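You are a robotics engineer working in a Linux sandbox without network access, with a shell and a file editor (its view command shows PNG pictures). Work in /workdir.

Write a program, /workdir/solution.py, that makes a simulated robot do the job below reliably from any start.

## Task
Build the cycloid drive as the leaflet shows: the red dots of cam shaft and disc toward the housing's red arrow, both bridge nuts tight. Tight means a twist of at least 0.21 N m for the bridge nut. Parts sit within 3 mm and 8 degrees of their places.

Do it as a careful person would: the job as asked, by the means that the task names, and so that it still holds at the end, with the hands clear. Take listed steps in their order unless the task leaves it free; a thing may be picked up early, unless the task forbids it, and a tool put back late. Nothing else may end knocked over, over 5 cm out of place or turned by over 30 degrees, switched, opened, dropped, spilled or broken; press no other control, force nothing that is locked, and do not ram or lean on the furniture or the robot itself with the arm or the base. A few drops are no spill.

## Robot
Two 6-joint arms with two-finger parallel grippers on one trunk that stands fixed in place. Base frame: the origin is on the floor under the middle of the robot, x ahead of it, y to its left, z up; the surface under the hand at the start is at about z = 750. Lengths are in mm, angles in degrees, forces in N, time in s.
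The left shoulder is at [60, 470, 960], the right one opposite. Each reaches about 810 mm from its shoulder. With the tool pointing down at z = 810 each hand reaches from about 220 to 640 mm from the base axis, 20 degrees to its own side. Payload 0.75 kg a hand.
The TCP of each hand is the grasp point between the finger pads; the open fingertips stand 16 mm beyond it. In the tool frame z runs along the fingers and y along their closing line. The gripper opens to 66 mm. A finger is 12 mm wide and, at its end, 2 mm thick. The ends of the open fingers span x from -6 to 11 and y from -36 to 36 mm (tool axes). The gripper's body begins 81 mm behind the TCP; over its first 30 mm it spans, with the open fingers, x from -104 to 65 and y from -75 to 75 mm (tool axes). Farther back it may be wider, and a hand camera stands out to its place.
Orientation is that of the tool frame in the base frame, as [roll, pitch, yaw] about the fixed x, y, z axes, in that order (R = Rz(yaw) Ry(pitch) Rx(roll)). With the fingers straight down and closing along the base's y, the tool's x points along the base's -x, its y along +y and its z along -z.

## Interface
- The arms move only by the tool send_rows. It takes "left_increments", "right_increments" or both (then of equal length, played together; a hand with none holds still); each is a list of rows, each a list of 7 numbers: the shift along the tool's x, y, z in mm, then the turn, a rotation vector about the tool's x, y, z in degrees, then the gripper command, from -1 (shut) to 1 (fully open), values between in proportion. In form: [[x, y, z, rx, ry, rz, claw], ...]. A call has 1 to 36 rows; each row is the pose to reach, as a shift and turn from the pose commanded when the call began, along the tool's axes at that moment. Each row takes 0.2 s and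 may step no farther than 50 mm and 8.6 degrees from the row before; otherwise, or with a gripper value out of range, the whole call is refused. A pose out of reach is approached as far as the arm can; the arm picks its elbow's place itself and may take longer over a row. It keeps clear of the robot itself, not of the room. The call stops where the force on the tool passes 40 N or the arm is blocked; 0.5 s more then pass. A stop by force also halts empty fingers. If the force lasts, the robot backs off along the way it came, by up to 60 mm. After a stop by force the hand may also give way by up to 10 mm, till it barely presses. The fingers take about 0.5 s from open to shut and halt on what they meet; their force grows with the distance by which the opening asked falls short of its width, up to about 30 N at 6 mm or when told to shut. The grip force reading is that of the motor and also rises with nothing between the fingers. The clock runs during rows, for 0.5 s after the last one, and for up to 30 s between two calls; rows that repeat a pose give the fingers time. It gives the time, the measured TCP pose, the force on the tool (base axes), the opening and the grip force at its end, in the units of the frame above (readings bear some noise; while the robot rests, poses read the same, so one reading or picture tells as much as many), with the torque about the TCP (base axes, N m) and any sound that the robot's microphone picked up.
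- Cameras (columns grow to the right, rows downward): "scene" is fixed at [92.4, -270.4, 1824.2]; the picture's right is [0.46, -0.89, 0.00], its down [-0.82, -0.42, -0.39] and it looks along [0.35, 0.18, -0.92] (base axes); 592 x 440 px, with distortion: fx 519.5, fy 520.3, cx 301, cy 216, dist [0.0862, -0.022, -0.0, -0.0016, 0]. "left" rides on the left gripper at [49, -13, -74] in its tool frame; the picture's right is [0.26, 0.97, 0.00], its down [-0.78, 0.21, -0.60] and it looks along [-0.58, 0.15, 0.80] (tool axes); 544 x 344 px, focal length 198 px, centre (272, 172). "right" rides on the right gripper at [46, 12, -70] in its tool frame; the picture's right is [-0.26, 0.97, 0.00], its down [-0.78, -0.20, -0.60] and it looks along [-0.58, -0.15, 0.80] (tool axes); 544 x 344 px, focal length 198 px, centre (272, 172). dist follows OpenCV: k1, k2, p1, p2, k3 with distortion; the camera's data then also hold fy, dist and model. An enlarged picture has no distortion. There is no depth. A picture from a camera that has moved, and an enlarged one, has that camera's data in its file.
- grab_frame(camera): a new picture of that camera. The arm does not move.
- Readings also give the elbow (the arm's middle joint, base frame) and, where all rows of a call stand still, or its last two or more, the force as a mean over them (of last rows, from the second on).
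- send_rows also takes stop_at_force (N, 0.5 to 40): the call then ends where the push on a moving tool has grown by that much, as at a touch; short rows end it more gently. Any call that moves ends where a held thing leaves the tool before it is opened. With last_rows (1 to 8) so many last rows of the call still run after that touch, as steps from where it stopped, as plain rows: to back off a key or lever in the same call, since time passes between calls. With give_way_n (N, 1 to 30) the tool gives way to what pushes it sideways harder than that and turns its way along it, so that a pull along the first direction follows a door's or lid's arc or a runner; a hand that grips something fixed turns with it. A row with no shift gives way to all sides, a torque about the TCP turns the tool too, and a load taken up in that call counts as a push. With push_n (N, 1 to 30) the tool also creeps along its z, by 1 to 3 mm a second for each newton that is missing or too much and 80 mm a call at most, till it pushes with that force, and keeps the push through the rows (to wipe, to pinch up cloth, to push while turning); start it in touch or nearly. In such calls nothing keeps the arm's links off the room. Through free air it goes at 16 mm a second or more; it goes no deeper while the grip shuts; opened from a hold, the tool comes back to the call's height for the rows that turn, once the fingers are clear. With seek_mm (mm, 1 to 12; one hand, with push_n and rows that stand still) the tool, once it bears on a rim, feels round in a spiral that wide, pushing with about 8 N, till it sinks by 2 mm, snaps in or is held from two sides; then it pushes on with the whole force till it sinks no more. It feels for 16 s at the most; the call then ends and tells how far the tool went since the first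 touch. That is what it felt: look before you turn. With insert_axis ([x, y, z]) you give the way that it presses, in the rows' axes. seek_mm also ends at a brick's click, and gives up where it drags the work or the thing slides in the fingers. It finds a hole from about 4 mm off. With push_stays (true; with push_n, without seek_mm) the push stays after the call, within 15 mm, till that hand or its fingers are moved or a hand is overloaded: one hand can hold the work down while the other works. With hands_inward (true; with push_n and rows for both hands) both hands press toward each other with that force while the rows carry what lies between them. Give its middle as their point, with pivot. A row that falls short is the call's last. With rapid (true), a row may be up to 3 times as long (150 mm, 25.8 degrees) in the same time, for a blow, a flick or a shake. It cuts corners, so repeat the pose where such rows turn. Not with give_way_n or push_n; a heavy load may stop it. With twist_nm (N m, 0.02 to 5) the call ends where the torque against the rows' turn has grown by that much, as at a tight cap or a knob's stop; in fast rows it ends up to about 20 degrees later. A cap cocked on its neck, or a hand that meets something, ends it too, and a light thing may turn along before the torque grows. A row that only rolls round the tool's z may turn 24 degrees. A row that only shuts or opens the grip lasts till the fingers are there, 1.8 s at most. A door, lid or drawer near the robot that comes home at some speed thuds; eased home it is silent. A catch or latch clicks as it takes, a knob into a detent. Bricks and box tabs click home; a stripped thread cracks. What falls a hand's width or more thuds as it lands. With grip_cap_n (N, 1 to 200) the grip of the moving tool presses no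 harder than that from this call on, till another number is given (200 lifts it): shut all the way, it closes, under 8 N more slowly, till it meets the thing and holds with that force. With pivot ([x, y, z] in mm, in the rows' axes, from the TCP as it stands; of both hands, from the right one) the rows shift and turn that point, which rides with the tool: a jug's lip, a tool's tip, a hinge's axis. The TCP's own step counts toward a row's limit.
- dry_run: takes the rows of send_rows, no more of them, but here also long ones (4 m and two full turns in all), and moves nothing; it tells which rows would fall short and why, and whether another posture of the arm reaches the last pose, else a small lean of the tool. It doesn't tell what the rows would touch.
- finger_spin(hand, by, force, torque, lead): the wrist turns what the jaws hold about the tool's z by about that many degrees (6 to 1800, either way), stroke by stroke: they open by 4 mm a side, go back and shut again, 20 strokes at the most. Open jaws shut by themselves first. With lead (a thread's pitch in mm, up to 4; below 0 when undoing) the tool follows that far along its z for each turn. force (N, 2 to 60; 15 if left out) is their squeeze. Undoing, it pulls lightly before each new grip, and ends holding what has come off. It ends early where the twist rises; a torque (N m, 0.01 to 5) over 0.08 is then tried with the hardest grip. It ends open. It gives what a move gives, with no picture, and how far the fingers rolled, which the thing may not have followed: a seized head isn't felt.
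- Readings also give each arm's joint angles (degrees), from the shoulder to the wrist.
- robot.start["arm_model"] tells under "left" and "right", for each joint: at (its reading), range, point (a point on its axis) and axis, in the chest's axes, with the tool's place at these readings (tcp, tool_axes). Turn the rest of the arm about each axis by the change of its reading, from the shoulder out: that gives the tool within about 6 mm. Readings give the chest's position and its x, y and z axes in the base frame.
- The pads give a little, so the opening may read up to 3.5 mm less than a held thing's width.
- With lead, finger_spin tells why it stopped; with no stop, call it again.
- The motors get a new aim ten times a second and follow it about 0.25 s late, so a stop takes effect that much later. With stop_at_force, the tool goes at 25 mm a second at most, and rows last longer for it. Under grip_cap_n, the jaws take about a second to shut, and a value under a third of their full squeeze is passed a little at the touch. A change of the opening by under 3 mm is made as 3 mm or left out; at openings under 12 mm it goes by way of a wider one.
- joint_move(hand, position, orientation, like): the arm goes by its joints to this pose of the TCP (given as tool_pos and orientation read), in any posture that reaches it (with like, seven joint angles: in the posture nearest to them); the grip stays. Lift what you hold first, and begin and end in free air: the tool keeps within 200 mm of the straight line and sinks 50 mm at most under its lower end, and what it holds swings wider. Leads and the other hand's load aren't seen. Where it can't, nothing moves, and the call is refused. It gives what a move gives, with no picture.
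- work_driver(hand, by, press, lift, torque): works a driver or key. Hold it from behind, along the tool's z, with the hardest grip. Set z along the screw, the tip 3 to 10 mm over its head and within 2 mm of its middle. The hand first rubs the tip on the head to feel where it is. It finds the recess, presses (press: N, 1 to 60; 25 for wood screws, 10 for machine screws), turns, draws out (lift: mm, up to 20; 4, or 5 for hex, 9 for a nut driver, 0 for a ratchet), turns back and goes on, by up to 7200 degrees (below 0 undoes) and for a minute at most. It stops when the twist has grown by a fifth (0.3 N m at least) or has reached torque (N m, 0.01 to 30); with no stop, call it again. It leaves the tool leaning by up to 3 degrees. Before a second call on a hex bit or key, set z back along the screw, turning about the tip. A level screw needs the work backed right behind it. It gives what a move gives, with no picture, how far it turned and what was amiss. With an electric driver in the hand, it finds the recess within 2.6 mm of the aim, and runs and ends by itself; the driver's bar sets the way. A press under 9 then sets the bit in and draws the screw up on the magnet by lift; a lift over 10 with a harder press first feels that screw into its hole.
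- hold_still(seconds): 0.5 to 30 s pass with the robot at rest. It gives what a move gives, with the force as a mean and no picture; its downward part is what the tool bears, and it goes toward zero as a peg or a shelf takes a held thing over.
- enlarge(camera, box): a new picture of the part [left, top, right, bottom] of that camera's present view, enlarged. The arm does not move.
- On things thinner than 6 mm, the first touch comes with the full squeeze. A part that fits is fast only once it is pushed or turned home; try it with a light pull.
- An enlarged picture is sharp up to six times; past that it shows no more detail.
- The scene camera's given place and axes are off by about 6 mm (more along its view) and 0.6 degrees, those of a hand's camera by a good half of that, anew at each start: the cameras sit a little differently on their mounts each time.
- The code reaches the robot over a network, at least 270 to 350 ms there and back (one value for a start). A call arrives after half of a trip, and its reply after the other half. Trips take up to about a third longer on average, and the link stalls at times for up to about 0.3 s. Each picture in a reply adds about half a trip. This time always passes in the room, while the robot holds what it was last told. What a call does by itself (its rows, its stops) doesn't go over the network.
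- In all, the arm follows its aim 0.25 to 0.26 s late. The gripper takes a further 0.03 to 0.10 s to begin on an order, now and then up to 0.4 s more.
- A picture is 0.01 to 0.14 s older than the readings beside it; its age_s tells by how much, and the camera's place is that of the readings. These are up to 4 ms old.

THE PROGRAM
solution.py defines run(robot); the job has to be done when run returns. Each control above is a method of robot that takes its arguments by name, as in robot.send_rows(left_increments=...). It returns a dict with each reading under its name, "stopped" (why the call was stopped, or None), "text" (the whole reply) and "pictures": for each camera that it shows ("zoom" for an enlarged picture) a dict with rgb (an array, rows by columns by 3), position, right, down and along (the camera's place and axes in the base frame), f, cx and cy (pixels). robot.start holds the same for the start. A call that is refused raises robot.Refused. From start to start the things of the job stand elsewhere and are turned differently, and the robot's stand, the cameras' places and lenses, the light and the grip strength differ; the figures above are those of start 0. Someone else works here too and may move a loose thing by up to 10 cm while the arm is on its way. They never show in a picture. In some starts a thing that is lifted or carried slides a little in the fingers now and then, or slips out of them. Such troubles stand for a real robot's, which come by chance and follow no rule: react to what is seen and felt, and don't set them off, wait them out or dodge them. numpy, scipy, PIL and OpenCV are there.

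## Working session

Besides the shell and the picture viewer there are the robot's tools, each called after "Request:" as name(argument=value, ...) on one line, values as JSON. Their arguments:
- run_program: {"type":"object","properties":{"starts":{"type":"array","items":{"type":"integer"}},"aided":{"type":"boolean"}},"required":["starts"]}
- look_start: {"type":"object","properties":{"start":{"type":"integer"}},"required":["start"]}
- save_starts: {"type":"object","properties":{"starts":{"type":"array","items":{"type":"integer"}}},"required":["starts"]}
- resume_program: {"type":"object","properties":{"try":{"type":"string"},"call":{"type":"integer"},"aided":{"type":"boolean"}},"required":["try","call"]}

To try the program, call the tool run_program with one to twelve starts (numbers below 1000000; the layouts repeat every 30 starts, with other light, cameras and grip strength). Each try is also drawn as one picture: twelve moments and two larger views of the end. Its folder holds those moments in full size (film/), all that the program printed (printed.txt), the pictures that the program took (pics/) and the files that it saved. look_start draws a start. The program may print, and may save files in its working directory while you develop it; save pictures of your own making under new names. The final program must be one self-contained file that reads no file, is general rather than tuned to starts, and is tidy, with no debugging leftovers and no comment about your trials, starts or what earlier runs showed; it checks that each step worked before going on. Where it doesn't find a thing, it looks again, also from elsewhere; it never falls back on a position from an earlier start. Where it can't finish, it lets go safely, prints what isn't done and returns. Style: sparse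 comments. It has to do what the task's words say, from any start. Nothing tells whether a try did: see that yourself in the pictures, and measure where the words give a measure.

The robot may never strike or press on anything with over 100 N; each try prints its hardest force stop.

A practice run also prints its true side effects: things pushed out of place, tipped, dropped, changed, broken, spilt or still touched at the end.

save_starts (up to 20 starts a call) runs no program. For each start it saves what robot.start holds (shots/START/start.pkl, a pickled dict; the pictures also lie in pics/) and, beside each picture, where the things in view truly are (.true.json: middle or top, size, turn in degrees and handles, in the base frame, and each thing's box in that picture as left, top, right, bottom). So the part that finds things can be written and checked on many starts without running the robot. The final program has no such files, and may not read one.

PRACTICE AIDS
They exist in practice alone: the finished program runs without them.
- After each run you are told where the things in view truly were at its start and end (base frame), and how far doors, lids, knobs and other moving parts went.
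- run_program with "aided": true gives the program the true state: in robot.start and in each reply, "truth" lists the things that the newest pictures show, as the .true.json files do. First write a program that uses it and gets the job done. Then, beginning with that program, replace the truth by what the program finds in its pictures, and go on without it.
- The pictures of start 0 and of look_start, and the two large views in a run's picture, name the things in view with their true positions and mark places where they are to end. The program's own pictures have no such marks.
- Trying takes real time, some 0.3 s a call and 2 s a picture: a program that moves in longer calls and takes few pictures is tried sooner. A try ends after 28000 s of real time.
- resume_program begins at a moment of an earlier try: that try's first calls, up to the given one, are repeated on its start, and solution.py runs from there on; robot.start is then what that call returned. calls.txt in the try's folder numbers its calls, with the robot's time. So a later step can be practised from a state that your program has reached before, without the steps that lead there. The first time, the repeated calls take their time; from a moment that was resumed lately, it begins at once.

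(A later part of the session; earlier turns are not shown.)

```bash
cd /workdir && cat src/30_view.py src/40_arm.py
```

```text
# ---------------------------------------------------------------- pictures

def sample(image, uv):
    uv = np.ascontiguousarray(uv, np.float32)
    flat = uv.reshape(-1, 2)
    padded = np.zeros(((len(flat) // 256 + 1) * 256, 2), np.float32)
    padded[:len(flat)] = flat
    out = cv2.remap(image, padded.reshape(-1, 256, 2), None, cv2.INTER_LINEAR)
    return out.reshape((len(padded),) + image.shape[2:])[:len(flat)].reshape(uv.shape[:-1] + image.shape[2:])


class Image:
    def __init__(self, rgb):
        self.rgb = rgb


@functools.lru_cache(maxsize=8)
def reduced(image, factor):
    return Image(cv2.resize(image.rgb.astype(np.float32), None, fx=factor, fy=factor, interpolation=cv2.INTER_AREA))


@functools.lru_cache(maxsize=10)
def edge_maps(image):
    """The squared gradient as size and doubled direction, its noise level, and the clear directions."""
    smooth = cv2.GaussianBlur(np.sqrt(image.rgb.astype(np.float32) + 4), (0, 0), 1.0)
    gx = cv2.Scharr(smooth, cv2.CV_32F, 1, 0, scale=1 / 32)
    gy = cv2.Scharr(smooth, cv2.CV_32F, 0, 1, scale=1 / 32)
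    ones = np.ones((1, 3), np.float32)
    xx, yy, xy = (cv2.transform(a * b, ones) for a, b in ((gx, gx), (gy, gy), (gx, gy)))
    field = cv2.merge([xx + yy, xx - yy, 2 * xy])
    grain = float(np.median(field[::3, ::3, 0])) + 2e-4
    return field, grain, field[..., 1:] / (field[..., :1] + 6 * grain)


def doubled(normals):
    return np.stack([normals[..., 0] ** 2 - normals[..., 1] ** 2, 2 * normals[..., 0] * normals[..., 1]], -1)


class View:
    """A picture, the camera's pose, and the bodies before the lens in the camera's frame."""

    def __init__(self, image, focal, centre, pose, screens=(), arm=None):
        self.image, self.rgb, self.size = image, image.rgb, np.array(image.rgb.shape[1::-1])
        self.focal, self.centre, self.pose, self.screens = focal, np.asarray(centre, float), pose, list(screens)
        self.arm, self.joints = arm, arm and arm.joints

    @property
    def eye(self):
        return self.pose[:3, 3]

    def seen_from(self, pose):
        other = copy.copy(self)
        other.pose = pose
        return other

    def coarse(self, point, scale):
        """The same view with about so many pixels to a mm at that point."""
        k = 2 ** (-max(0, round(2 * np.log2(self.scale(point) / scale))) / 2)
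        if k == 1:
            return self
        return View(reduced(self.image, k), self.focal * k, (self.centre + 0.5) * k - 0.5, self.pose, self.screens)

    def local(self, points):
        return (points - self.eye) @ self.pose[:3, :3]

    def project(self, points):
        local = self.local(points)
        return self.focal * local[..., :2] / np.maximum(local[..., 2:], 1) + self.centre

    def rays(self, uv):
        flat = (np.asarray(uv, float) - self.centre) / self.focal
        return np.concatenate([flat, np.ones(flat.shape[:-1] + (1,))], -1) @ self.pose[:3, :3].T

    def on_level(self, uv, z):
        rays = self.rays(uv)
        return self.eye + rays * ((z - self.eye[2]) / np.minimum(rays[..., 2:], -1e-3))

    def scale(self, point):
        return self.focal / max(self.local(point)[2], 1)

    def shows(self, points, others=(), border=3):
        uv = self.project(points)
        seen = ((uv > border) & (uv < self.size - 1 - border)).all(1) & (self.local(points)[:, 2] > 20)
        bodies = [(shape, self.pose @ pose, 0.8) for shape, pose in self.screens]
        for shape, pose, margin in bodies + [(shape, pose, 0.3) for shape, pose in others]:
            if seen.any():
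                back = inverse(pose)
                seen[seen] = ~shape.hides(carry(back, points[seen]), carry(back, self.eye), margin)
        return seen

    def place(self, outline, pose):
        """An outline's points in the room, and their normals in the picture."""
        points, tangents = carry(pose, outline[0]), outline[1] @ pose[:3, :3].T
        along = self.project(points + 0.1 * tangents) - self.project(points)
        return points, unit(along[:, ::-1] * [1, -1])

    def contour(self, shape, pose, others=()):
        """The part of the outline that is in sight, and its share of the whole."""
        points, normals = self.place(shape.outline(carry(inverse(pose), self.eye)), pose)
        seen = self.shows(points, others)
        return points[seen], normals[seen], float(seen.mean())

    def scan(self, points, normals, offsets):
        """How well the picture's edges agree with a contour, for each of these shifts of it."""
        local = self.local(points).astype(np.float32)
        moves = (offsets @ self.pose[:3, :3]).astype(np.float32)
        x, y, z = (moves[:, k, None] + local[:, k] for k in range(3))
        zoom = np.float32(self.focal) / np.maximum(z, 1)
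        u, v = x * zoom + np.float32(self.centre[0]), y * zoom + np.float32(self.centre[1])
        flow = cv2.remap(edge_maps(self.image)[2], u, v, cv2.INTER_LINEAR)
        return flow.reshape(len(moves), -1) @ doubled(normals).astype(np.float32).ravel() / len(points)

    def edges(self, uv, normals, span):
        """How far along each normal the picture has an edge, and how clear that edge is."""
        steps = np.arange(-np.ceil(span) - 1, np.ceil(span) + 1.1, 0.5)
        field, grain, _ = edge_maps(self.image)
        field = sample(field, uv[:, None] + steps[:, None] * normals[:, None])
        across = (field[..., 1:] * doubled(normals)[:, None]).sum(-1)
        size = np.sqrt(np.maximum(field[..., 0] + across, 0) / 2)
        clear = np.maximum(across, 0) / (field[..., 0] + 12 * grain)
        peak = (size[:, 2:-2] >= size[:, 1:-3]) & (size[:, 2:-2] >= size[:, 3:-1])
        merit = peak * clear[:, 2:-2] * size[:, 2:-2] ** 0.4 * np.exp(-0.7 * (steps[2:-2] / span) ** 2)
        row, best = np.arange(len(uv)), merit.argmax(1) + 2
        before, at, after = size[row, best - 2], size[row, best], size[row, best + 2]
        fine = np.clip(0.5 * (before - after) / np.minimum(before - 2 * at + after, -1e-9), -0.7, 0.7)
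        return steps[best] + fine, clear[row, best] * (merit.max(1) > 0)

    def slopes(self, points, normals, origin):
        """How each edge point moves along its normal with a nudge about origin."""
        local = self.local(points)
        inner = np.c_[normals, -(normals * local[:, :2]).sum(1) / local[:, 2]] * self.focal / local[:, 2:]
        outer = inner @ self.pose[:3, :3].T
        return np.c_[outer, np.cross(points - origin, outer)]

    def likely(self, kind, points):
        """Whether the picture around each point has the edges and the colour for such a part."""
        def share(sign, window):
            size = max(3, int(window * self.scale(points.mean(0))))
            return sample(cv2.blur(sign.astype(np.float32), (size, size)), self.project(points))

        r, g, b = cv2.split(self.rgb.astype(np.float32))
        good = share(np.linalg.norm(edge_maps(self.image)[2], axis=2) > 0.6, min(kind.span, 60)) > 0.12
        if kind.stain == "dark":
            around = cv2.medianBlur(g.astype(np.uint8), int(35 * self.scale(points.mean(0))) * 2 + 1)
            good &= share(g < 0.7 * around, 18) > 0.35
        elif kind.stain:
            good &= share(r > 1.5 * b + 4 if kind.stain == "warm" else b > 1.45 * r + 4, kind.radius * 1.5) > 0.25
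        return good

    def redness(self, points, others=()):
        """For the points in sight, whether each is red."""
        r, g, b = sample(self.rgb.astype(np.float32), self.project(points[self.shows(points, others)])).T
        return (r > 1.6 * g + 5) & (g < 1.35 * b + 10)


# ---------------------------------------------------------------- fitting shapes to pictures

class Fit:
    """A shape's pose in one view, how firmly the view fixes it, and how well the edges agree."""

    def __init__(self, view, shape, pose, prior, firmness, others=(), spans=(1.6, 0.9, 0.5, 0.3)):
        self.view, self.pose, self.score, self.share = view, pose, 0.0, 0.0
        self.firmness, self.pull = np.zeros((6, 6)), np.zeros(6)
        for span in spans:
            points, normals, self.share = view.contour(shape, self.pose, others)
            if len(points) < 12:
                self.score = 0.0
                return
            span = max(2.0, span * view.scale(points.mean(0)))
            offsets, clear = view.edges(view.project(points), normals, span)
            slopes = view.slopes(points, normals, self.pose[:3, 3])
            back, step = firmness @ gap(self.pose, prior), np.zeros(6)
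            for soft in (1.0, 0.6, 0.4, 0.3):
                weight = clear / (1 + ((offsets - slopes @ step) / (soft * span)) ** 2)
                self.firmness = slopes.T @ (slopes * weight[:, None])
                step = np.linalg.solve(self.firmness + firmness, slopes.T @ (weight * offsets) + back)
            misses = offsets - slopes @ step
            self.pull = slopes.T @ (weight * misses)
            self.pose = nudge(self.pose, step)
            self.score = float((np.sqrt(clear) * np.exp(-0.5 * (misses / (0.5 * span)) ** 2)).mean())

    def softened(self, slack):
        """Firmness and pull, given that the camera's own pose is known only so well."""
        ease = np.linalg.inv(np.eye(6) + self.firmness * slack ** 2)
        firmness = ease @ self.firmness
        return (firmness + firmness.T) / 2, ease @ self.pull


def grid(reach, step, axes=(X, Y)):
    line = np.arange(-round(reach / step), round(reach / step) + 1) * step
    a, b = (v.ravel() for v in np.meshgrid(line, line))
    return a[:, None] * axes[0] + b[:, None] * axes[1]


def match(view, shape, poses, offsets, step, others=(), keep=3):
    """The best of these poses, each moved by its best offset."""
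    found = []
    for pose in poses:
        small = view.coarse(pose[:3, 3], 1.8 / step)
        points, normals, share = small.contour(shape, pose, others)
        if len(points) >= 12:
            thin = slice(None, None, len(points) // 120 + 1)
            scores = small.scan(points[thin], normals[thin], offsets)
            found.append((float(scores.max()) * min(1.0, 2 * share), shift(offsets[scores.argmax()]) @ pose))
    return sorted(found, key=lambda item: -item[0])[:keep]


# ---------------------------------------------------------------- the arms

UPPER_ARM, FOREARM, HAND = 305.94, 300.0, 199.8
LOWEST = np.array([-150, -50, 20, -150, 8, -168]) * DEG
HIGHEST = np.array([150, 79, 150, 150, 118, 168]) * DEG
FULL_OPENING = 66.0

# A joint stops short of its aim by its play, which grows with the load, and droops under the load.
PLAY = np.array([0.12, 0.17, 0.17, 0.13, 0.17, 0.13]) * DEG
PLAY_PER_LOAD = np.array([0, 0.08, 0.08, 0, 0, 0]) * DEG
DROOP_PER_LOAD = np.array([0, 0.14, 0.14, 0.5, 0.35, 0]) * DEG

# An arm's errors: the joints' offsets, their bending per N m, and a nudge of the camera's mount.
ARM_USUAL = np.r_[np.array([0, 0.15, -0.6, 0, 0, 0, 0, 0, 0.15, 0.27, 0.17, 0]) * DEG, np.zeros(6)]
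ARM_DOUBT = np.r_[np.array([1, 0.7, 0.7, 2.5, 1.7, 3.5, 0, 0.05, 0.08, 0.1, 0.1, 0]) * DEG, [4] * 3, [0.7 * DEG] * 3]


def about(axis, angle):
    c, s = np.cos(angle), np.sin(angle)
    i, j = (axis + 1) % 3, (axis + 2) % 3
    out = np.zeros(np.shape(angle) + (3, 3))
    out[..., axis, axis] = 1
    out[..., i, i], out[..., i, j], out[..., j, i], out[..., j, j] = c, -s, s, c
    return out


def compose(rotation, position):
    pose = np.zeros(np.broadcast_shapes(rotation.shape[:-2], np.shape(position)[:-1]) + (4, 4))
    pose[..., :3, :3], pose[..., :3, 3], pose[..., 3, 3] = rotation, position, 1
    return pose


def pointing_down(yaw, tilt):
    """Tool axes that lean toward yaw by tilt, with the camera on the lower side."""
    return about(2, yaw) @ about(1, np.pi - tilt)


class Linkage:
    """The kinematics of one arm."""

    def __init__(self, shoulder):
        self.shoulder = np.array(shoulder, float)

    def chain(self, joints):
        """The joints' points and axes, and the tool's pose."""
        base = about(2, joints[..., 0])
        upper = base @ about(1, joints[..., 1])
        fore = upper @ about(1, joints[..., 2])
        rolled = fore @ about(2, joints[..., 3])
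        tool = rolled @ about(1, joints[..., 4]) @ about(2, joints[..., 5])
        elbow = self.shoulder + UPPER_ARM * upper[..., 2]
        wrist = elbow + FOREARM * fore[..., 2]
        shoulder = np.broadcast_to(self.shoulder, wrist.shape)
        points = np.stack([shoulder, shoulder, elbow, wrist, wrist, wrist], -2)
        axes = np.stack([base[..., 2], base[..., 1], base[..., 1], fore[..., 2], rolled[..., 1], tool[..., 2]], -2)
        return points, axes, compose(tool, wrist + HAND * tool[..., 2])

    def pose(self, joints):
        return self.chain(joints)[2]

    def joints(self, pose):
        wrist = pose[..., :3, 3] - HAND * pose[..., :3, 2] - self.shoulder
        cosine = ((wrist ** 2).sum(-1) - UPPER_ARM ** 2 - FOREARM ** 2) / (2 * UPPER_ARM * FOREARM)
        bend = np.arccos(np.clip(cosine, -1, 1))
        swing = np.arctan2(wrist[..., 1], wrist[..., 0])
        lift = (np.arctan2(np.hypot(wrist[..., 0], wrist[..., 1]), wrist[..., 2])
                - np.arctan2(FOREARM * np.sin(bend), UPPER_ARM + FOREARM * np.cos(bend)))
        m = np.swapaxes(about(2, swing) @ about(1, lift + bend), -1, -2) @ pose[..., :3, :3]
        return np.stack([swing, lift, bend, np.arctan2(m[..., 1, 2], m[..., 0, 2]),
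                         np.arccos(np.clip(m[..., 2, 2], -1, 1)), np.arctan2(m[..., 2, 1], -m[..., 2, 0])], -1)

    def torques(self, joints):
        """What the arm's own weight puts on each joint, in N m."""
        points, axes, tool = self.chain(joints)
        elbow, wrist = points[..., 2, :], points[..., 3, :]
        masses = [(0.79, 0.3 * self.shoulder + 0.7 * elbow, 2), (0.73, (elbow + wrist) / 2, 3),
                  (0.9, wrist + 70 * tool[..., :3, 2] - 8 * tool[..., :3, 0], 6)]
        total = np.zeros(np.shape(joints))
        for mass, at, count in masses:
            lever = at[..., None, :] - points[..., :count, :]
            total[..., :count] += 0.0098 * mass * (axes[..., :count, 1] * lever[..., 0]
                                                   - axes[..., :count, 0] * lever[..., 1])
        return total

    def slopes(self, joints, point):
        """How a nudge about that point, carried by the tool, follows from the joints."""
        points, axes, _ = self.chain(joints)
        return np.c_[np.cross(axes, point - points), axes].T


def lens_pose(picture):
    axes = np.array([picture[key] for key in ("right", "down", "along")], float).T
    return compose(Rotation.from_matrix(axes).as_matrix(), np.array(picture["position"], float))


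class Stopped(Exception):
    """The robot ended a move early."""


class Arm:
    """One arm. Joints are as the motors read them; poses are where the hand truly is."""

    def __init__(self, robot, side):
        self.robot, self.side = robot, side
        self.sign = 1 if side == "left" else -1
        self.linkage = Linkage((60, 470 * self.sign, 960))
        self.read(robot.start)
        self.aim, self.ways = self.joints, np.zeros(6)
        self.claw = 1.0
        self.load = None
        wide = robot.start["pictures"][side]
        self.wide = View(Image(np.asarray(wide["rgb"])), wide["f"], (wide["cx"] - 0.5, wide["cy"] - 0.5), np.eye(4))
        self.given_mount = inverse(self.linkage.pose(self.joints)) @ lens_pose(wide)
        self.errors = ARM_USUAL.copy()

    def read(self, reply):
        self.reply = reply
        axes = Rotation.from_euler("xyz", reply[self.side + "_orientation"], degrees=True).as_matrix()
        self.joints = self.linkage.joints(compose(axes, np.array(reply[self.side + "_tool_pos"], float)))
        self.opening = float(reply[self.side + "_opening"])
        return reply

    def true_joints(self, joints, errors=None):
        errors = self.errors if errors is None else errors
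        return joints + errors[:6] + errors[6:12] * self.linkage.torques(joints)

    def pose_at(self, joints):
        return self.linkage.pose(self.true_joints(joints))

    def joints_for(self, pose):
        joints = self.linkage.joints(pose)
        return 2 * joints - self.true_joints(joints)

    def leeway(self, joints):
        return np.minimum(joints - LOWEST, HIGHEST - joints).min(-1)

    @property
    def tool(self):
        return self.pose_at(self.joints)

    @property
    def mount(self):
        return nudge(self.given_mount, self.errors[12:])

    def picture(self, points=None):
        """A view of the whole field, or enlarged so that it just holds these points."""
        if points is None:
            shot = self.robot.grab_frame(camera=self.side)["pictures"][self.side]
        else:
            uv, size = self.wide.seen_from(self.tool @ self.mount).project(points), self.wide.size
            box = size * np.clip(((uv.max(0) - uv.min(0)) / size).max(), 1 / 6, 1)
            corner = np.clip((uv.max(0) + uv.min(0) - box) / 2, 0, size - box)
            box = [int(round(v)) for v in (*corner, *(corner + box))]
            shot = self.robot.enlarge(camera=self.side, box=box)["pictures"]["zoom"]
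        self.joints = self.linkage.joints(lens_pose(shot) @ inverse(self.given_mount))
        back = inverse(self.mount)
        return View(Image(np.asarray(shot["rgb"])), float(shot["f"]), (shot["cx"] - 0.5, shot["cy"] - 0.5),
                    self.tool @ self.mount, [(finger_solids(self.opening), back)], self)

    def play(self, rows, **options):
        rows = np.c_[rows, np.full(len(rows), self.claw)].tolist()
        return self.read(self.robot.send_rows(**{self.side + "_increments": rows}, **options))["stopped"]

    def send(self, path):
        """Plays a list of joint aims, one a row."""
        for first in range(0, len(path), 36):
            part = np.array(path[first:first + 36])
            steps = inverse(self.linkage.pose(self.aim)) @ self.linkage.pose(part)
            self.aim = part[-1]
            reason = self.play(np.c_[steps[:, :3, 3], Rotation.from_matrix(steps[:, :3, :3]).as_rotvec(degrees=True)])
            if reason:
                self.back_off()
                raise Stopped(reason)

    def stride(self, start, end, pace):
        """Joint aims from start to end, in steps no longer than pace mm."""
        poses = self.linkage.pose(start + np.linspace(0, 1, 9)[:, None] * (end - start))
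        steps = np.array([gap(a, b) for a, b in zip(poses, poses[1:])])
        rows = 8 * max(np.linalg.norm(steps[:, :3], axis=1).max() / pace,
                       np.linalg.norm(steps[:, 3:], axis=1).max() / (min(8.0, pace / 2) * DEG))
        count = int(rows) + 1
        return list(start + (np.arange(1, count + 1) / count)[:, None] * (end - start))

    def lead(self, joints, ways):
        """The aim that brings the joints there when they move these ways."""
        torques = self.linkage.torques(joints)
        return joints + ways * (PLAY + PLAY_PER_LOAD * np.abs(torques)) - DROOP_PER_LOAD * torques

    def go(self, stations, pace=45.0, onward=False):
        """Moves through these joint stations. Onward, it keeps the lead that the aim has now."""
        trim = self.aim - self.lead(self.joints, self.ways) if onward else 0.0
        path, last = [self.aim], self.joints
        for joints, step in zip(stations, np.broadcast_to(pace, len(stations))):
            ways = np.where(np.abs(joints - last) > 0.02 * DEG, np.sign(joints - last), self.ways)
            if (ways != self.ways).any():
                path += self.stride(path[-1], self.lead(last, ways) + trim, 45.0)
            path += self.stride(path[-1], self.lead(joints, ways) + trim, step)
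            last, self.ways = joints, ways
        self.send(path[1:] + path[-1:])

    def steer(self, pose, point, pace=4.0):
        """Takes a point of the tool to where that pose has it, by the wrist and by lowering the shoulder.

        These follow small steps well; the other joints, and a shoulder that turns back, do not.
        """
        for used, weights in (([1, 3, 4, 5], [1, 1, 1, 5, 5, 60]), ([3, 4, 5], [1, 1, 0, 5, 5, 60])):
            joints, weights = self.joints.copy(), np.array(weights)
            for _ in range(3):
                now = self.pose_at(joints)
                miss = np.r_[carry(pose, point) - carry(now, point), turn_of(pose @ inverse(now))]
                slopes = self.linkage.slopes(self.true_joints(joints), carry(now, point))[:, used]
                joints[used] += np.linalg.lstsq(slopes * weights[:, None], miss * weights, rcond=None)[0]
            if joints[1] >= self.joints[1]:
                break
        self.go([joints], pace, onward=True)
        return carry(pose, point) - carry(self.tool, point)

    def jump(self, joints):
        """Goes there by an order that doesn't build on the last aim."""
        self.ways = np.zeros(6)
        aim = self.lead(joints, self.ways)
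        pose = self.linkage.pose(aim)
        angles = Rotation.from_matrix(pose[:3, :3]).as_euler("xyz", degrees=True)
        self.read(self.robot.joint_move(hand=self.side, position=pose[:3, 3].tolist(), orientation=angles.tolist(),
                                        like=list(self.reply[self.side + "_joint angles"])))
        self.aim = aim

    def back_off(self):
        """Rises from wherever the last order has left the aim, and takes a known aim again."""
        self.play(np.outer([10, 20, 30, 40, 40], np.r_[self.tool[2, :3], 0, 0, 0]))
        self.jump(np.clip(self.joints, LOWEST, HIGHEST))

    def set_opening(self, opening):
        self.claw = float(np.clip(2 * opening / FULL_OPENING - 1, -1, 1))

    def open_to(self, opening, rows=3):
        self.set_opening(opening)
        self.send([self.aim] * rows)
```

```bash
cd /workdir && cat src/45_survey.py src/48_find.py src/50_room.py
```

```text
# ---------------------------------------------------------------- learning where the arms truly are

def loose(place, angle):
    """The firmness of a pose that is known to about so many mm and radians."""
    return np.diag(np.r_[np.ones(3) * place, np.ones(3) * angle] ** -2.0)


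class Sighting:
    """What one view says about the pose of a fixed thing, or of the fingers, before the lens."""

    def __init__(self, fit, thing, slack):
        self.arm, self.joints, self.thing = fit.view.arm, fit.view.joints, thing
        firmness, pull = fit.softened(np.repeat(slack, 3))
        values, vectors = np.linalg.eigh(firmness)
        root = np.sqrt(np.maximum(values, 1e-6))
        self.weights = root[:, None] * vectors.T @ np.kron(np.eye(2), fit.view.pose[:3, :3])
        self.bias = vectors.T @ pull / root
        self.seen = inverse(fit.view.pose) @ fit.pose


def adjust(sightings):
    """Sets the arms' errors and the places of the sighted things so that all sightings agree."""
    arms = list(dict.fromkeys(s.arm for s in sightings))
    things = list(dict.fromkeys(s.thing for s in sightings if s.thing))
    weights, bias, seen, joints = (np.array([getattr(s, name) for s in sightings])
                                   for name in ("weights", "bias", "seen", "joints"))
    owner = np.array([arms.index(s.arm) for s in sightings])
    target = np.array([things.index(s.thing) if s.thing else -1 for s in sightings])

    def unpack(x):
        errors = ARM_USUAL + x[:18 * len(arms)].reshape(-1, 18) * ARM_DOUBT
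        moves = x[18 * len(arms):].reshape(-1, 3) * [30, 30, 0.1]
        return errors, [nudge(t.pose, np.r_[m[:2], 0, 0, 0, m[2]]) for t, m in zip(things, moves)]

    def misses(x):
        errors, poses = unpack(x)
        local = np.array(poses + [np.eye(4)])[target]
        for k, arm in enumerate(arms):
            fixed = (owner == k) & (target >= 0)
            local[fixed] = np.linalg.solve(arm.linkage.pose(arm.true_joints(joints[fixed], errors[k])), local[fixed])
            local[owner == k] = inverse(nudge(arm.given_mount, errors[k, 12:])) @ local[owner == k]
        turns = Rotation.from_matrix(local[:, :3, :3] @ seen[:, :3, :3].transpose(0, 2, 1)).as_rotvec()
        return (weights @ np.c_[local[:, :3, 3] - seen[:, :3, 3], turns][..., None])[..., 0] - bias

    x = np.r_[np.concatenate([(arm.errors - ARM_USUAL) / (ARM_DOUBT + 1e-12) for arm in arms]), np.zeros(3 * len(things))]
    trust = np.ones((len(sightings), 1))
    for _ in range(5):
        now = misses(x)
        slopes = np.array([((misses(x + 1e-4 * e) - now) * trust).ravel() for e in np.eye(len(x))]).T * 1e4
        x -= np.linalg.solve(slopes.T @ slopes + np.eye(len(x)), slopes.T @ (now * trust).ravel() + x)
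        trust = (1 + (misses(x) ** 2).sum(1, keepdims=True) / 25) ** -0.5
    errors, poses = unpack(x)
    for arm, row in zip(arms, errors):
        arm.errors = row
    for thing, pose in zip(things, poses):
        thing.pose = pose
    return misses(x)


def search_fingers(view):
    arm = view.arm
    edges, prior = finger_edges(arm.opening), view.pose @ inverse(arm.mount)
    view.screens = []
    starts = [prior @ shift(unit(arm.mount[:3, 3]) * depth) for depth in range(-12, 13, 4)]
    found = match(view, edges, starts, grid(18, 0.8, view.pose[:3, :2].T), 0.8)
    fits = [Fit(view, edges, pose, prior, loose(5, 1.2 * DEG)) for _, pose in found]
    return max(fits, key=lambda fit: fit.score, default=None)


def ring_of_holes():
    shape = Shape(3.0).circle(5.17, PLATE)
    for hole in RING:
        shape.circle(6.17, PLATE, hole)
    return shape


def search_housing(view, point, reach):
    """The housing's fit in a view whose own pose may be far off."""
    ring, fits = ring_of_holes(), []
    starts = [standing([point[0], point[1], TABLE + dz], yaw) for yaw in np.arange(0, 40, 5) * DEG for dz in (-12, 12)]
    for _, pose in match(view, ring, starts, grid(reach, 3.0), 3.0, keep=2):
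        pose = Fit(view, ring, pose, pose, loose(15, 5 * DEG), spans=(4, 2.5, 1.5)).pose
        for yaw in np.arange(9) * 40 * DEG:
            start = pose @ turn(Z * yaw)
            if view.redness(carry(start, HOUSING.marks)).any():
                fits.append(Fit(view, HOUSING.shape, start, start, loose(15, 5 * DEG)))
    return max(fits, key=lambda fit: fit.score, default=None)


# ---------------------------------------------------------------- finding things

WORKSPACE = np.array([(190.0, -620.0), (650.0, 520.0)])


def ground_points(low, high, step):
    return lattice(np.arange(low[0], high[0], step), np.arange(low[1], high[1], step), (TABLE,))


def search_mats(views):
    """The two dark squares on the light table, from all views laid together."""
    step, low = 3.0, WORKSPACE[0] - 60
    points = ground_points(low, WORKSPACE[1] + 60, step) + Z * MAT_HEIGHT
    total, count = np.zeros(len(points)), np.zeros(len(points))
    for view in views:
        seen = view.shows(points)
        total[seen] += np.log(sample(view.rgb, view.project(points[seen])).mean(1) + 10)
        count[seen] += 1
    size = (len(np.unique(points[:, 0])), -1)
    light = np.where(count > 0, total / np.maximum(count, 1), np.nan).reshape(size).astype(np.float32)
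    along = np.linspace(-0.45, 0.45, 16) * MAT_SIDE
    best, yaws = np.zeros(light.shape), np.zeros(light.shape)
    margin = int(MAT_SIDE / step)
    padded = np.pad(light, margin, constant_values=np.nan)

    def moved(offset):
        i, j = np.rint(offset[:2] / step).astype(int) + margin
        return padded[i:i + light.shape[0], j:j + light.shape[1]]

    for yaw in np.arange(0, 90, 3) * DEG:
        score = 0
        for out, across in (polar(1, yaw + np.array([k, k + 1]) * np.pi / 2) for k in range(4)):
            for place in out * MAT_SIDE / 2 + along[:, None] * across:
                score += np.nan_to_num(np.clip(moved(place + 7 * out) - moved(place - 7 * out), -0.3, 0.3))
        yaws[score > best] = yaw
        best = np.maximum(best, score)
    mats, best = [], best.ravel() / (0.3 * 4 * len(along))
    while len(mats) < 2 and best.max() > 0.4:
        at = points[best.argmax()] * [1, 1, 0] + Z * TABLE
        mats.append(Thing(MAT, standing(at, yaws.ravel()[best.argmax()])))
        best[np.linalg.norm(points - at, axis=1) < MAT_SIDE] = 0
    return mats


def sharpen(thing, view, others=(), reach=5.0, slack=(0.2, 0.1 * DEG), turns=((0, 0, 0),), least=0.4):
    """Corrects the thing's pose by one more view, and gives the fit."""
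    slack, middle = np.repeat(slack, 3), thing.middle
    step = max(0.8, reach / 12, 1.0 / view.scale(middle))
    starts = [shift(middle) @ turn(vector) @ shift(-middle) @ thing.pose for vector in turns]
    found = match(view, thing.shape, starts, grid(reach, step, view.pose[:3, :2].T), step, others, keep=2)
    room = np.linalg.inv(thing.spread + np.diag(slack ** 2))
    spans = np.array([1.6, 0.9, 0.5, 0.3]) * max(1.0, step / 1.2) ** np.array([1, 1, 0.5, 0])
    fits = [Fit(view, thing.shape, pose, thing.pose, room, others, spans) for _, pose in found or [(0, thing.pose)]]
    fit = max(fits, key=lambda item: item.score)
    if fit.score > least:
        firmness, pull = fit.softened(slack)
        thing.learn(firmness, firmness @ gap(thing.pose, fit.pose) + pull)
    return fit


@functools.lru_cache(maxsize=None)
def rests(kind, step):
    """The ways in which such a part may rest, with its middle over the origin."""
    def yaws(arc, radius):
        count = int(arc * radius / (2.5 * step)) + 1
        return [turn(Z * arc * k / count) for k in range(count)]

    poses = yaws(kind.period, {SHAFT: ECCENTRIC, FLANGE: 0}.get(kind, kind.radius))
    if kind.rolls:
        poses += [yaw @ turn(Y * np.pi / 2) @ turn(Z * roll * np.pi / 2)
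                  for yaw in yaws(np.pi * (2 - kind.reversible), kind.span / 2.5)
                  for roll in ((-1, 0, 1) if kind.period else (0,))]
    if kind is BUSH:
        poses += [yaw @ turn(Y * 24 * DEG) for yaw in yaws(2 * np.pi, 5)]
    poses = [pose @ shift(-kind.middle) for pose in poses]
    return np.array([shift(-Z * carry(pose, kind.corners)[:, 2].min()) @ pose for pose in poses])


@functools.lru_cache(maxsize=2000)
def rough_outline(shape, way):
    points, tangents = shape.outline(250 * unit(np.array(way)))
    thin = slice(None, None, len(points) // 60 + 1)
    return points[thin], tangents[thin]


def candidates(kind, view, ground, step, count):
    """The likeliest poses of such a part on these points of the ground, by one view."""
    inner = Z * min(kind.height / 2, 14)
    points = ground[view.shows(ground + inner, border=8)]
    if len(points):
        points = points[view.coarse(points.mean(0), 1.8 / step).likely(kind, points + inner)]
    tiles = (points[:, :2] // max(64, kind.span)) @ [1, 100]
    poses, found = rests(kind, step), []
    for tile in np.unique(tiles):
        places = points[tiles == tile]
        centre = places.mean(0)
        small, scores = view.coarse(centre, 1.8 / step), np.zeros((len(poses), len(places)))
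        for row, pose in zip(scores, shift(centre) @ poses):
            way = tuple(np.rint(6 * unit((view.eye - pose[:3, 3]) @ pose[:3, :3])))
            row[:] = small.scan(*small.place(rough_outline(kind.shape, way), pose), places - centre)
        best = scores.max(0)
        while best.max() > 0.22:
            k = best.argmax()
            found.append((best[k], shift(places[k]) @ poses[scores[:, k].argmax()]))
            best[np.linalg.norm(places - places[k], axis=1) < min(kind.span / 2, 20)] = 0
    return sorted(found, key=lambda item: -item[0])[:count]


def clash(thing, other):
    """Whether two things would fill the same room."""
    def inside(a, b):
        points = carry(inverse(b.pose) @ a.pose, np.r_[0.6 * a.kind.corners + 0.4 * a.kind.middle, [a.kind.middle]])
        return any(solid.distance(points).min() < -0.5 for solid in b.shape.solids)

    near = norm(thing.middle - other.middle) < (thing.kind.span + other.kind.span) / 2
    return near and (inside(thing, other) or inside(other, thing))


def search_parts(kind, count, views, ground, known, area, ceiling):
    """Up to so many parts of a kind that several views agree on, best first."""
    step = float(np.clip(kind.span / 28, 1.8, 3.5))
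    points = ground_points(*area, step)
    points[:, 2] = ground.height(points)
    points = points[points[:, 2] < ceiling] + Z * RAILS * (kind is BRIDGE)
    others = [thing.body for thing in known]
    guesses = [(score, pose, view) for view in views
               for score, pose in candidates(kind, view, points, step, count + 2)]
    tried, found = [], []
    for _, pose, first in sorted(guesses, key=lambda item: -item[0]):
        thing = Thing(kind, pose, 2.5, 8 * DEG)
        if any(clash(thing, other) for other in known + [t for t in found if t.score > 0.6]):
            continue
        if sum(norm(thing.middle - middle) < 6 for middle in tried) > 1 or len(tried) > 6 + 3 * count:
            continue
        tried.append(thing.middle)
        scores = []
        for view in [first] + sorted((v for v in views if v is not first), key=lambda v: -v.scale(thing.middle)):
            if len(scores) < 4 and view.shows(thing.corners[::5], others).mean() > 0.6:
                scores.append(sharpen(thing, view, others, 4 if scores else 2, (1.0, 0.3 * DEG)).score)
        thing.score = np.mean((sorted(scores)[::-1] + [0.3, 0.3])[:max(2, len(scores) - 1)])
        found.append(thing)
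    chosen = []
    for thing in sorted(found, key=lambda t: -t.score):
        if not any(clash(thing, other) for other in known + chosen):
            chosen.append(thing)
    return chosen


def variants(thing):
    """The thing, and copies in the poses that it could be mistaken for."""
    axis, turns = thing.pose[:3, 2], [np.zeros(3)]
    if len(thing.kind.marks):
        turns += [axis * k * np.pi / 4 for k in range(1, 8)]
    if thing.kind is BUSH:
        turns += list(polar(14 * DEG, np.arange(6) * np.pi / 3))
    copies = [Thing(thing.kind, thing.pose, 3.0, 8 * DEG) for _ in turns]
    for other, vector in zip(copies, turns):
        other.turn_by(vector)
    return copies


def scrutinise(thing, views, others):
    """Settles the thing's pose by close views, and tells how well they agree with it."""
    rated = []
    for other in variants(thing):
        fits = [sharpen(other, view, others, 7, (0.8, 0.3 * DEG)) for view in views]
        score = np.mean([fit.score for fit in fits])
        red = [v for fit in fits for v in fit.view.redness(carry(fit.pose, thing.kind.marks), [(thing.shape, fit.pose)])]
        rated.append((score + 0.2 * np.mean(red + [0]), score, other.pose))
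    _, score, thing.pose = max(rated, key=lambda item: item[0])
    return score


def align_flange(flange, views, others):
    """Turns the flange's pose to where low views show its pins."""
    pins, spins, total = flange_pins(), np.arange(0, 90, 0.5) * DEG, 0
    for view in views:
        seen = Thing(FLANGE, flange.pose, 2.0, 0.5 * DEG)
        pose = sharpen(seen, view, others).pose
        small, plate = view.coarse(seen.middle, 2.0), Shape().rod(36, 17.3, 22.3)
        outlines = [small.contour(pins, pose @ turn(Z * spin), others + [(plate, pose)]) for spin in spins]
        total += np.array([len(points) and len(points) * small.scan(points, normals, np.zeros((1, 3)))[0]
                           for points, normals, _ in outlines])
    flange.pose = flange.pose @ turn(Z * spins[np.argmax(total)])
    return total


def settle(thing, ground):
    """Puts the thing's pose squarely on the ground that it is nearest to."""
    kind, axis = thing.kind, thing.pose[:3, 2]
    levels = np.r_[ground.height(thing.corners), ground.height(thing.corners, 3)]
    upright = abs(axis[2]) > 0.7
    tip = np.cross(axis, unit(axis * (Z if upright else 1 - Z)))
    if norm(tip) < (12 if np.ptp(levels) < 1 else 4) * DEG and (upright or kind is not SHAFT):
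        thing.turn_by(tip)
    if kind is BRIDGE:
        levels = np.r_[levels, levels + RAILS]
    rises = levels - thing.corners[:, 2].min()
    rise = rises[np.abs(rises).argmin()]
    thing.pose = shift(Z * rise * (abs(rise) < 5)) @ thing.pose


# ---------------------------------------------------------------- room to move

CLUTTER = TABLE + 68


class Terrain:
    """The height of everything on the table, to tell where a hand may go."""

    ORIGIN, SIZE = np.array([60.0, -760.0]), (760, 1520)
    OWN_FRAME = (180.0, 875.0)
    LEAFLET_LEAN, LEAFLET_HEIGHT = 0.45, 270.0

    def __init__(self, bodies, leaflet=np.inf, sides=(-np.inf, np.inf)):
        x, y = (np.arange(count) + first for count, first in zip(self.SIZE, self.ORIGIN))
        self.heights = np.full(self.SIZE, TABLE, np.float32)
        self.heights[:, (y < sides[0]) | (y > sides[1])] = CLUTTER
        wall = TABLE + np.clip((x - leaflet) / self.LEAFLET_LEAN, 0, self.LEAFLET_HEIGHT)
        np.maximum(self.heights, wall[:, None], out=self.heights)
        self.heights[x < self.OWN_FRAME[0]] = self.OWN_FRAME[1]
        for shape, pose in bodies:
            for solid in shape.solids:
                self.paint(solid, pose)
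        self.widened = {0: self.heights}

    def paint(self, solid, pose):
        corners = carry(pose, solid.corners)[:, :2] - self.ORIGIN
        low = np.clip(np.floor(corners.min(0)), 0, self.SIZE).astype(int)
        high = np.clip(np.ceil(corners.max(0)) + 1, 0, self.SIZE).astype(int)
        x, y = np.ogrid[low[0]:high[0], low[1]:high[1]]
        planes = solid.planes @ inverse(pose)
        steep = np.where(np.abs(planes[:, 2]) < 1e-4, 1e-4, planes[:, 2])
        z = -((x[..., None] + self.ORIGIN[0]) * planes[:, 0] + (y[..., None] + self.ORIGIN[1]) * planes[:, 1]
              + planes[:, 3] - 0.3) / steep
        top, bottom = z[..., steep > 0].min(-1), z[..., steep < 0].max(-1)
        window = self.heights[low[0]:high[0], low[1]:high[1]]
        window[:] = np.where(top >= bottom, np.maximum(window, top - 0.3), window)

    def height(self, points, margin=0):
        """The greatest height within margin of each point."""
        if margin not in self.widened:
            kernel = cv2.getStructuringElement(cv2.MORPH_ELLIPSE if margin < 8 else cv2.MORPH_RECT,
                                               (2 * margin + 1,) * 2)
            self.widened[margin] = cv2.dilate(self.heights, kernel)
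        cells = np.clip(np.rint(points[..., :2] - self.ORIGIN).astype(int), 0, np.array(self.SIZE) - 1)
        return self.widened[margin][cells[..., 0], cells[..., 1]]

    def headroom(self, poses, points, margin, floor=TABLE):
        """For each pose, how far the lowest of these points stays above what is beneath it."""
        placed = np.swapaxes(poses[..., :3, :3] @ points.T, -1, -2) + poses[..., None, :3, 3]
        return (placed[..., 2] - np.maximum(self.height(placed, margin), floor)).min(-1)


def hull_points(arm):
    points = [finger_points(max(arm.opening, (arm.claw + 1) * FULL_OPENING / 2))[::2], BODY_POINTS]
    if arm.load:
        corners = arm.load.corners
        points += [corners[::len(corners) // 80 + 1], carry(arm.load.pose, arm.load.shape.points[::4])]
    return np.concatenate(points)


def raised(arm, pose, rise):
    """The joints for the pose that much higher, drawn in where it would be out of reach."""
    pose = shift(Z * rise) @ pose
    inward = unit((arm.linkage.shoulder - pose[:3, 3]) * [1, 1, 0])
    for pull in range(0, 100, 2):
        joints = arm.joints_for(shift(inward * pull) @ pose)
        if joints[2] >= LOWEST[2] - 5 * DEG and joints[1] <= HIGHEST[1] + DEG:
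            break
    return np.clip(joints, LOWEST - 5 * DEG, HIGHEST + 3 * DEG)


def travel(arm, terrain, goal):
    """Goes straight up, across above anything that may stand on the table, and down to the goal's joints."""
    points, ends = hull_points(arm), (arm.tool, arm.pose_at(goal))
    lows = np.array([carry(pose, points)[:, 2].min() for pose in ends])
    options = []
    for level in CLUTTER + np.array([25, 40, 55, 75, 100, 130, 165, 200]):
        rises = np.maximum(level - lows, 0)
        first, last = (raised(arm, pose, rise) for pose, rise in zip(ends, rises))
        poses = arm.pose_at(first + np.linspace(0, 1, 40)[:, None] * (last - first))
        options.append((min(terrain.headroom(poses, points, 15, CLUTTER).min(), 18), -level, *rises))
        if options[-1][0] == 18:
            break
    up, down = max(options)[2:]
    legs = [(raised(arm, ends[0], rise), pace) for rise, pace in ((15, 8), (45, 20), (up, 35)) if 1 < rise <= up]
    legs += [(raised(arm, ends[1], rise), pace) for rise, pace in ((down, 45), (30, 30)) if 1 < rise <= down]
    arm.go(*zip(*legs, (goal, 20 if down > 1 else 45)))


def viewpoint(arm, terrain, point, distance, way):
    """Joints from which the camera sees the point from about that far, and about along way."""
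    swing = heading(point - arm.linkage.shoulder)
    yaw, tilt, reach = (v.ravel() for v in np.meshgrid(
        swing + np.arange(-165, 166, 15) * DEG, np.arange(-30, 51, 10) * DEG, (1, 1.2, 1.5, 2)))
    lens = arm.mount[:3, 3]
    ray = unit(np.array([30 if way[2] < -0.55 else -70, 0, TIP]) - lens)
    axes = pointing_down(yaw, tilt)
    poses = compose(axes, point - axes @ lens - (axes @ ray) * (distance * reach)[:, None])
    joints = arm.joints_for(poses)
    cost = (np.arccos(np.clip(axes @ ray @ way, -1, 1)) / (10 * DEG) + 4 * (reach - 1)
            + np.abs(joints - arm.joints).max(1) / (90 * DEG) + np.abs(joints[:, 3]) / (60 * DEG))
    cost += 1e3 * (arm.leeway(joints) < 0) + 1e3 * (terrain.headroom(poses, hull_points(arm), 15, CLUTTER) < 18)
    return joints[cost.argmin()] if cost.min() < 1e3 else None


def slanted(bearing, angle):
    """The way of a look toward bearing, by angle off straight down."""
    return polar(np.sin(angle), bearing, -np.cos(angle))


def box_around(point, reach, low=0.0, high=0.0):
    return point + lattice((-reach, reach), (-reach, reach), (low, high))
```

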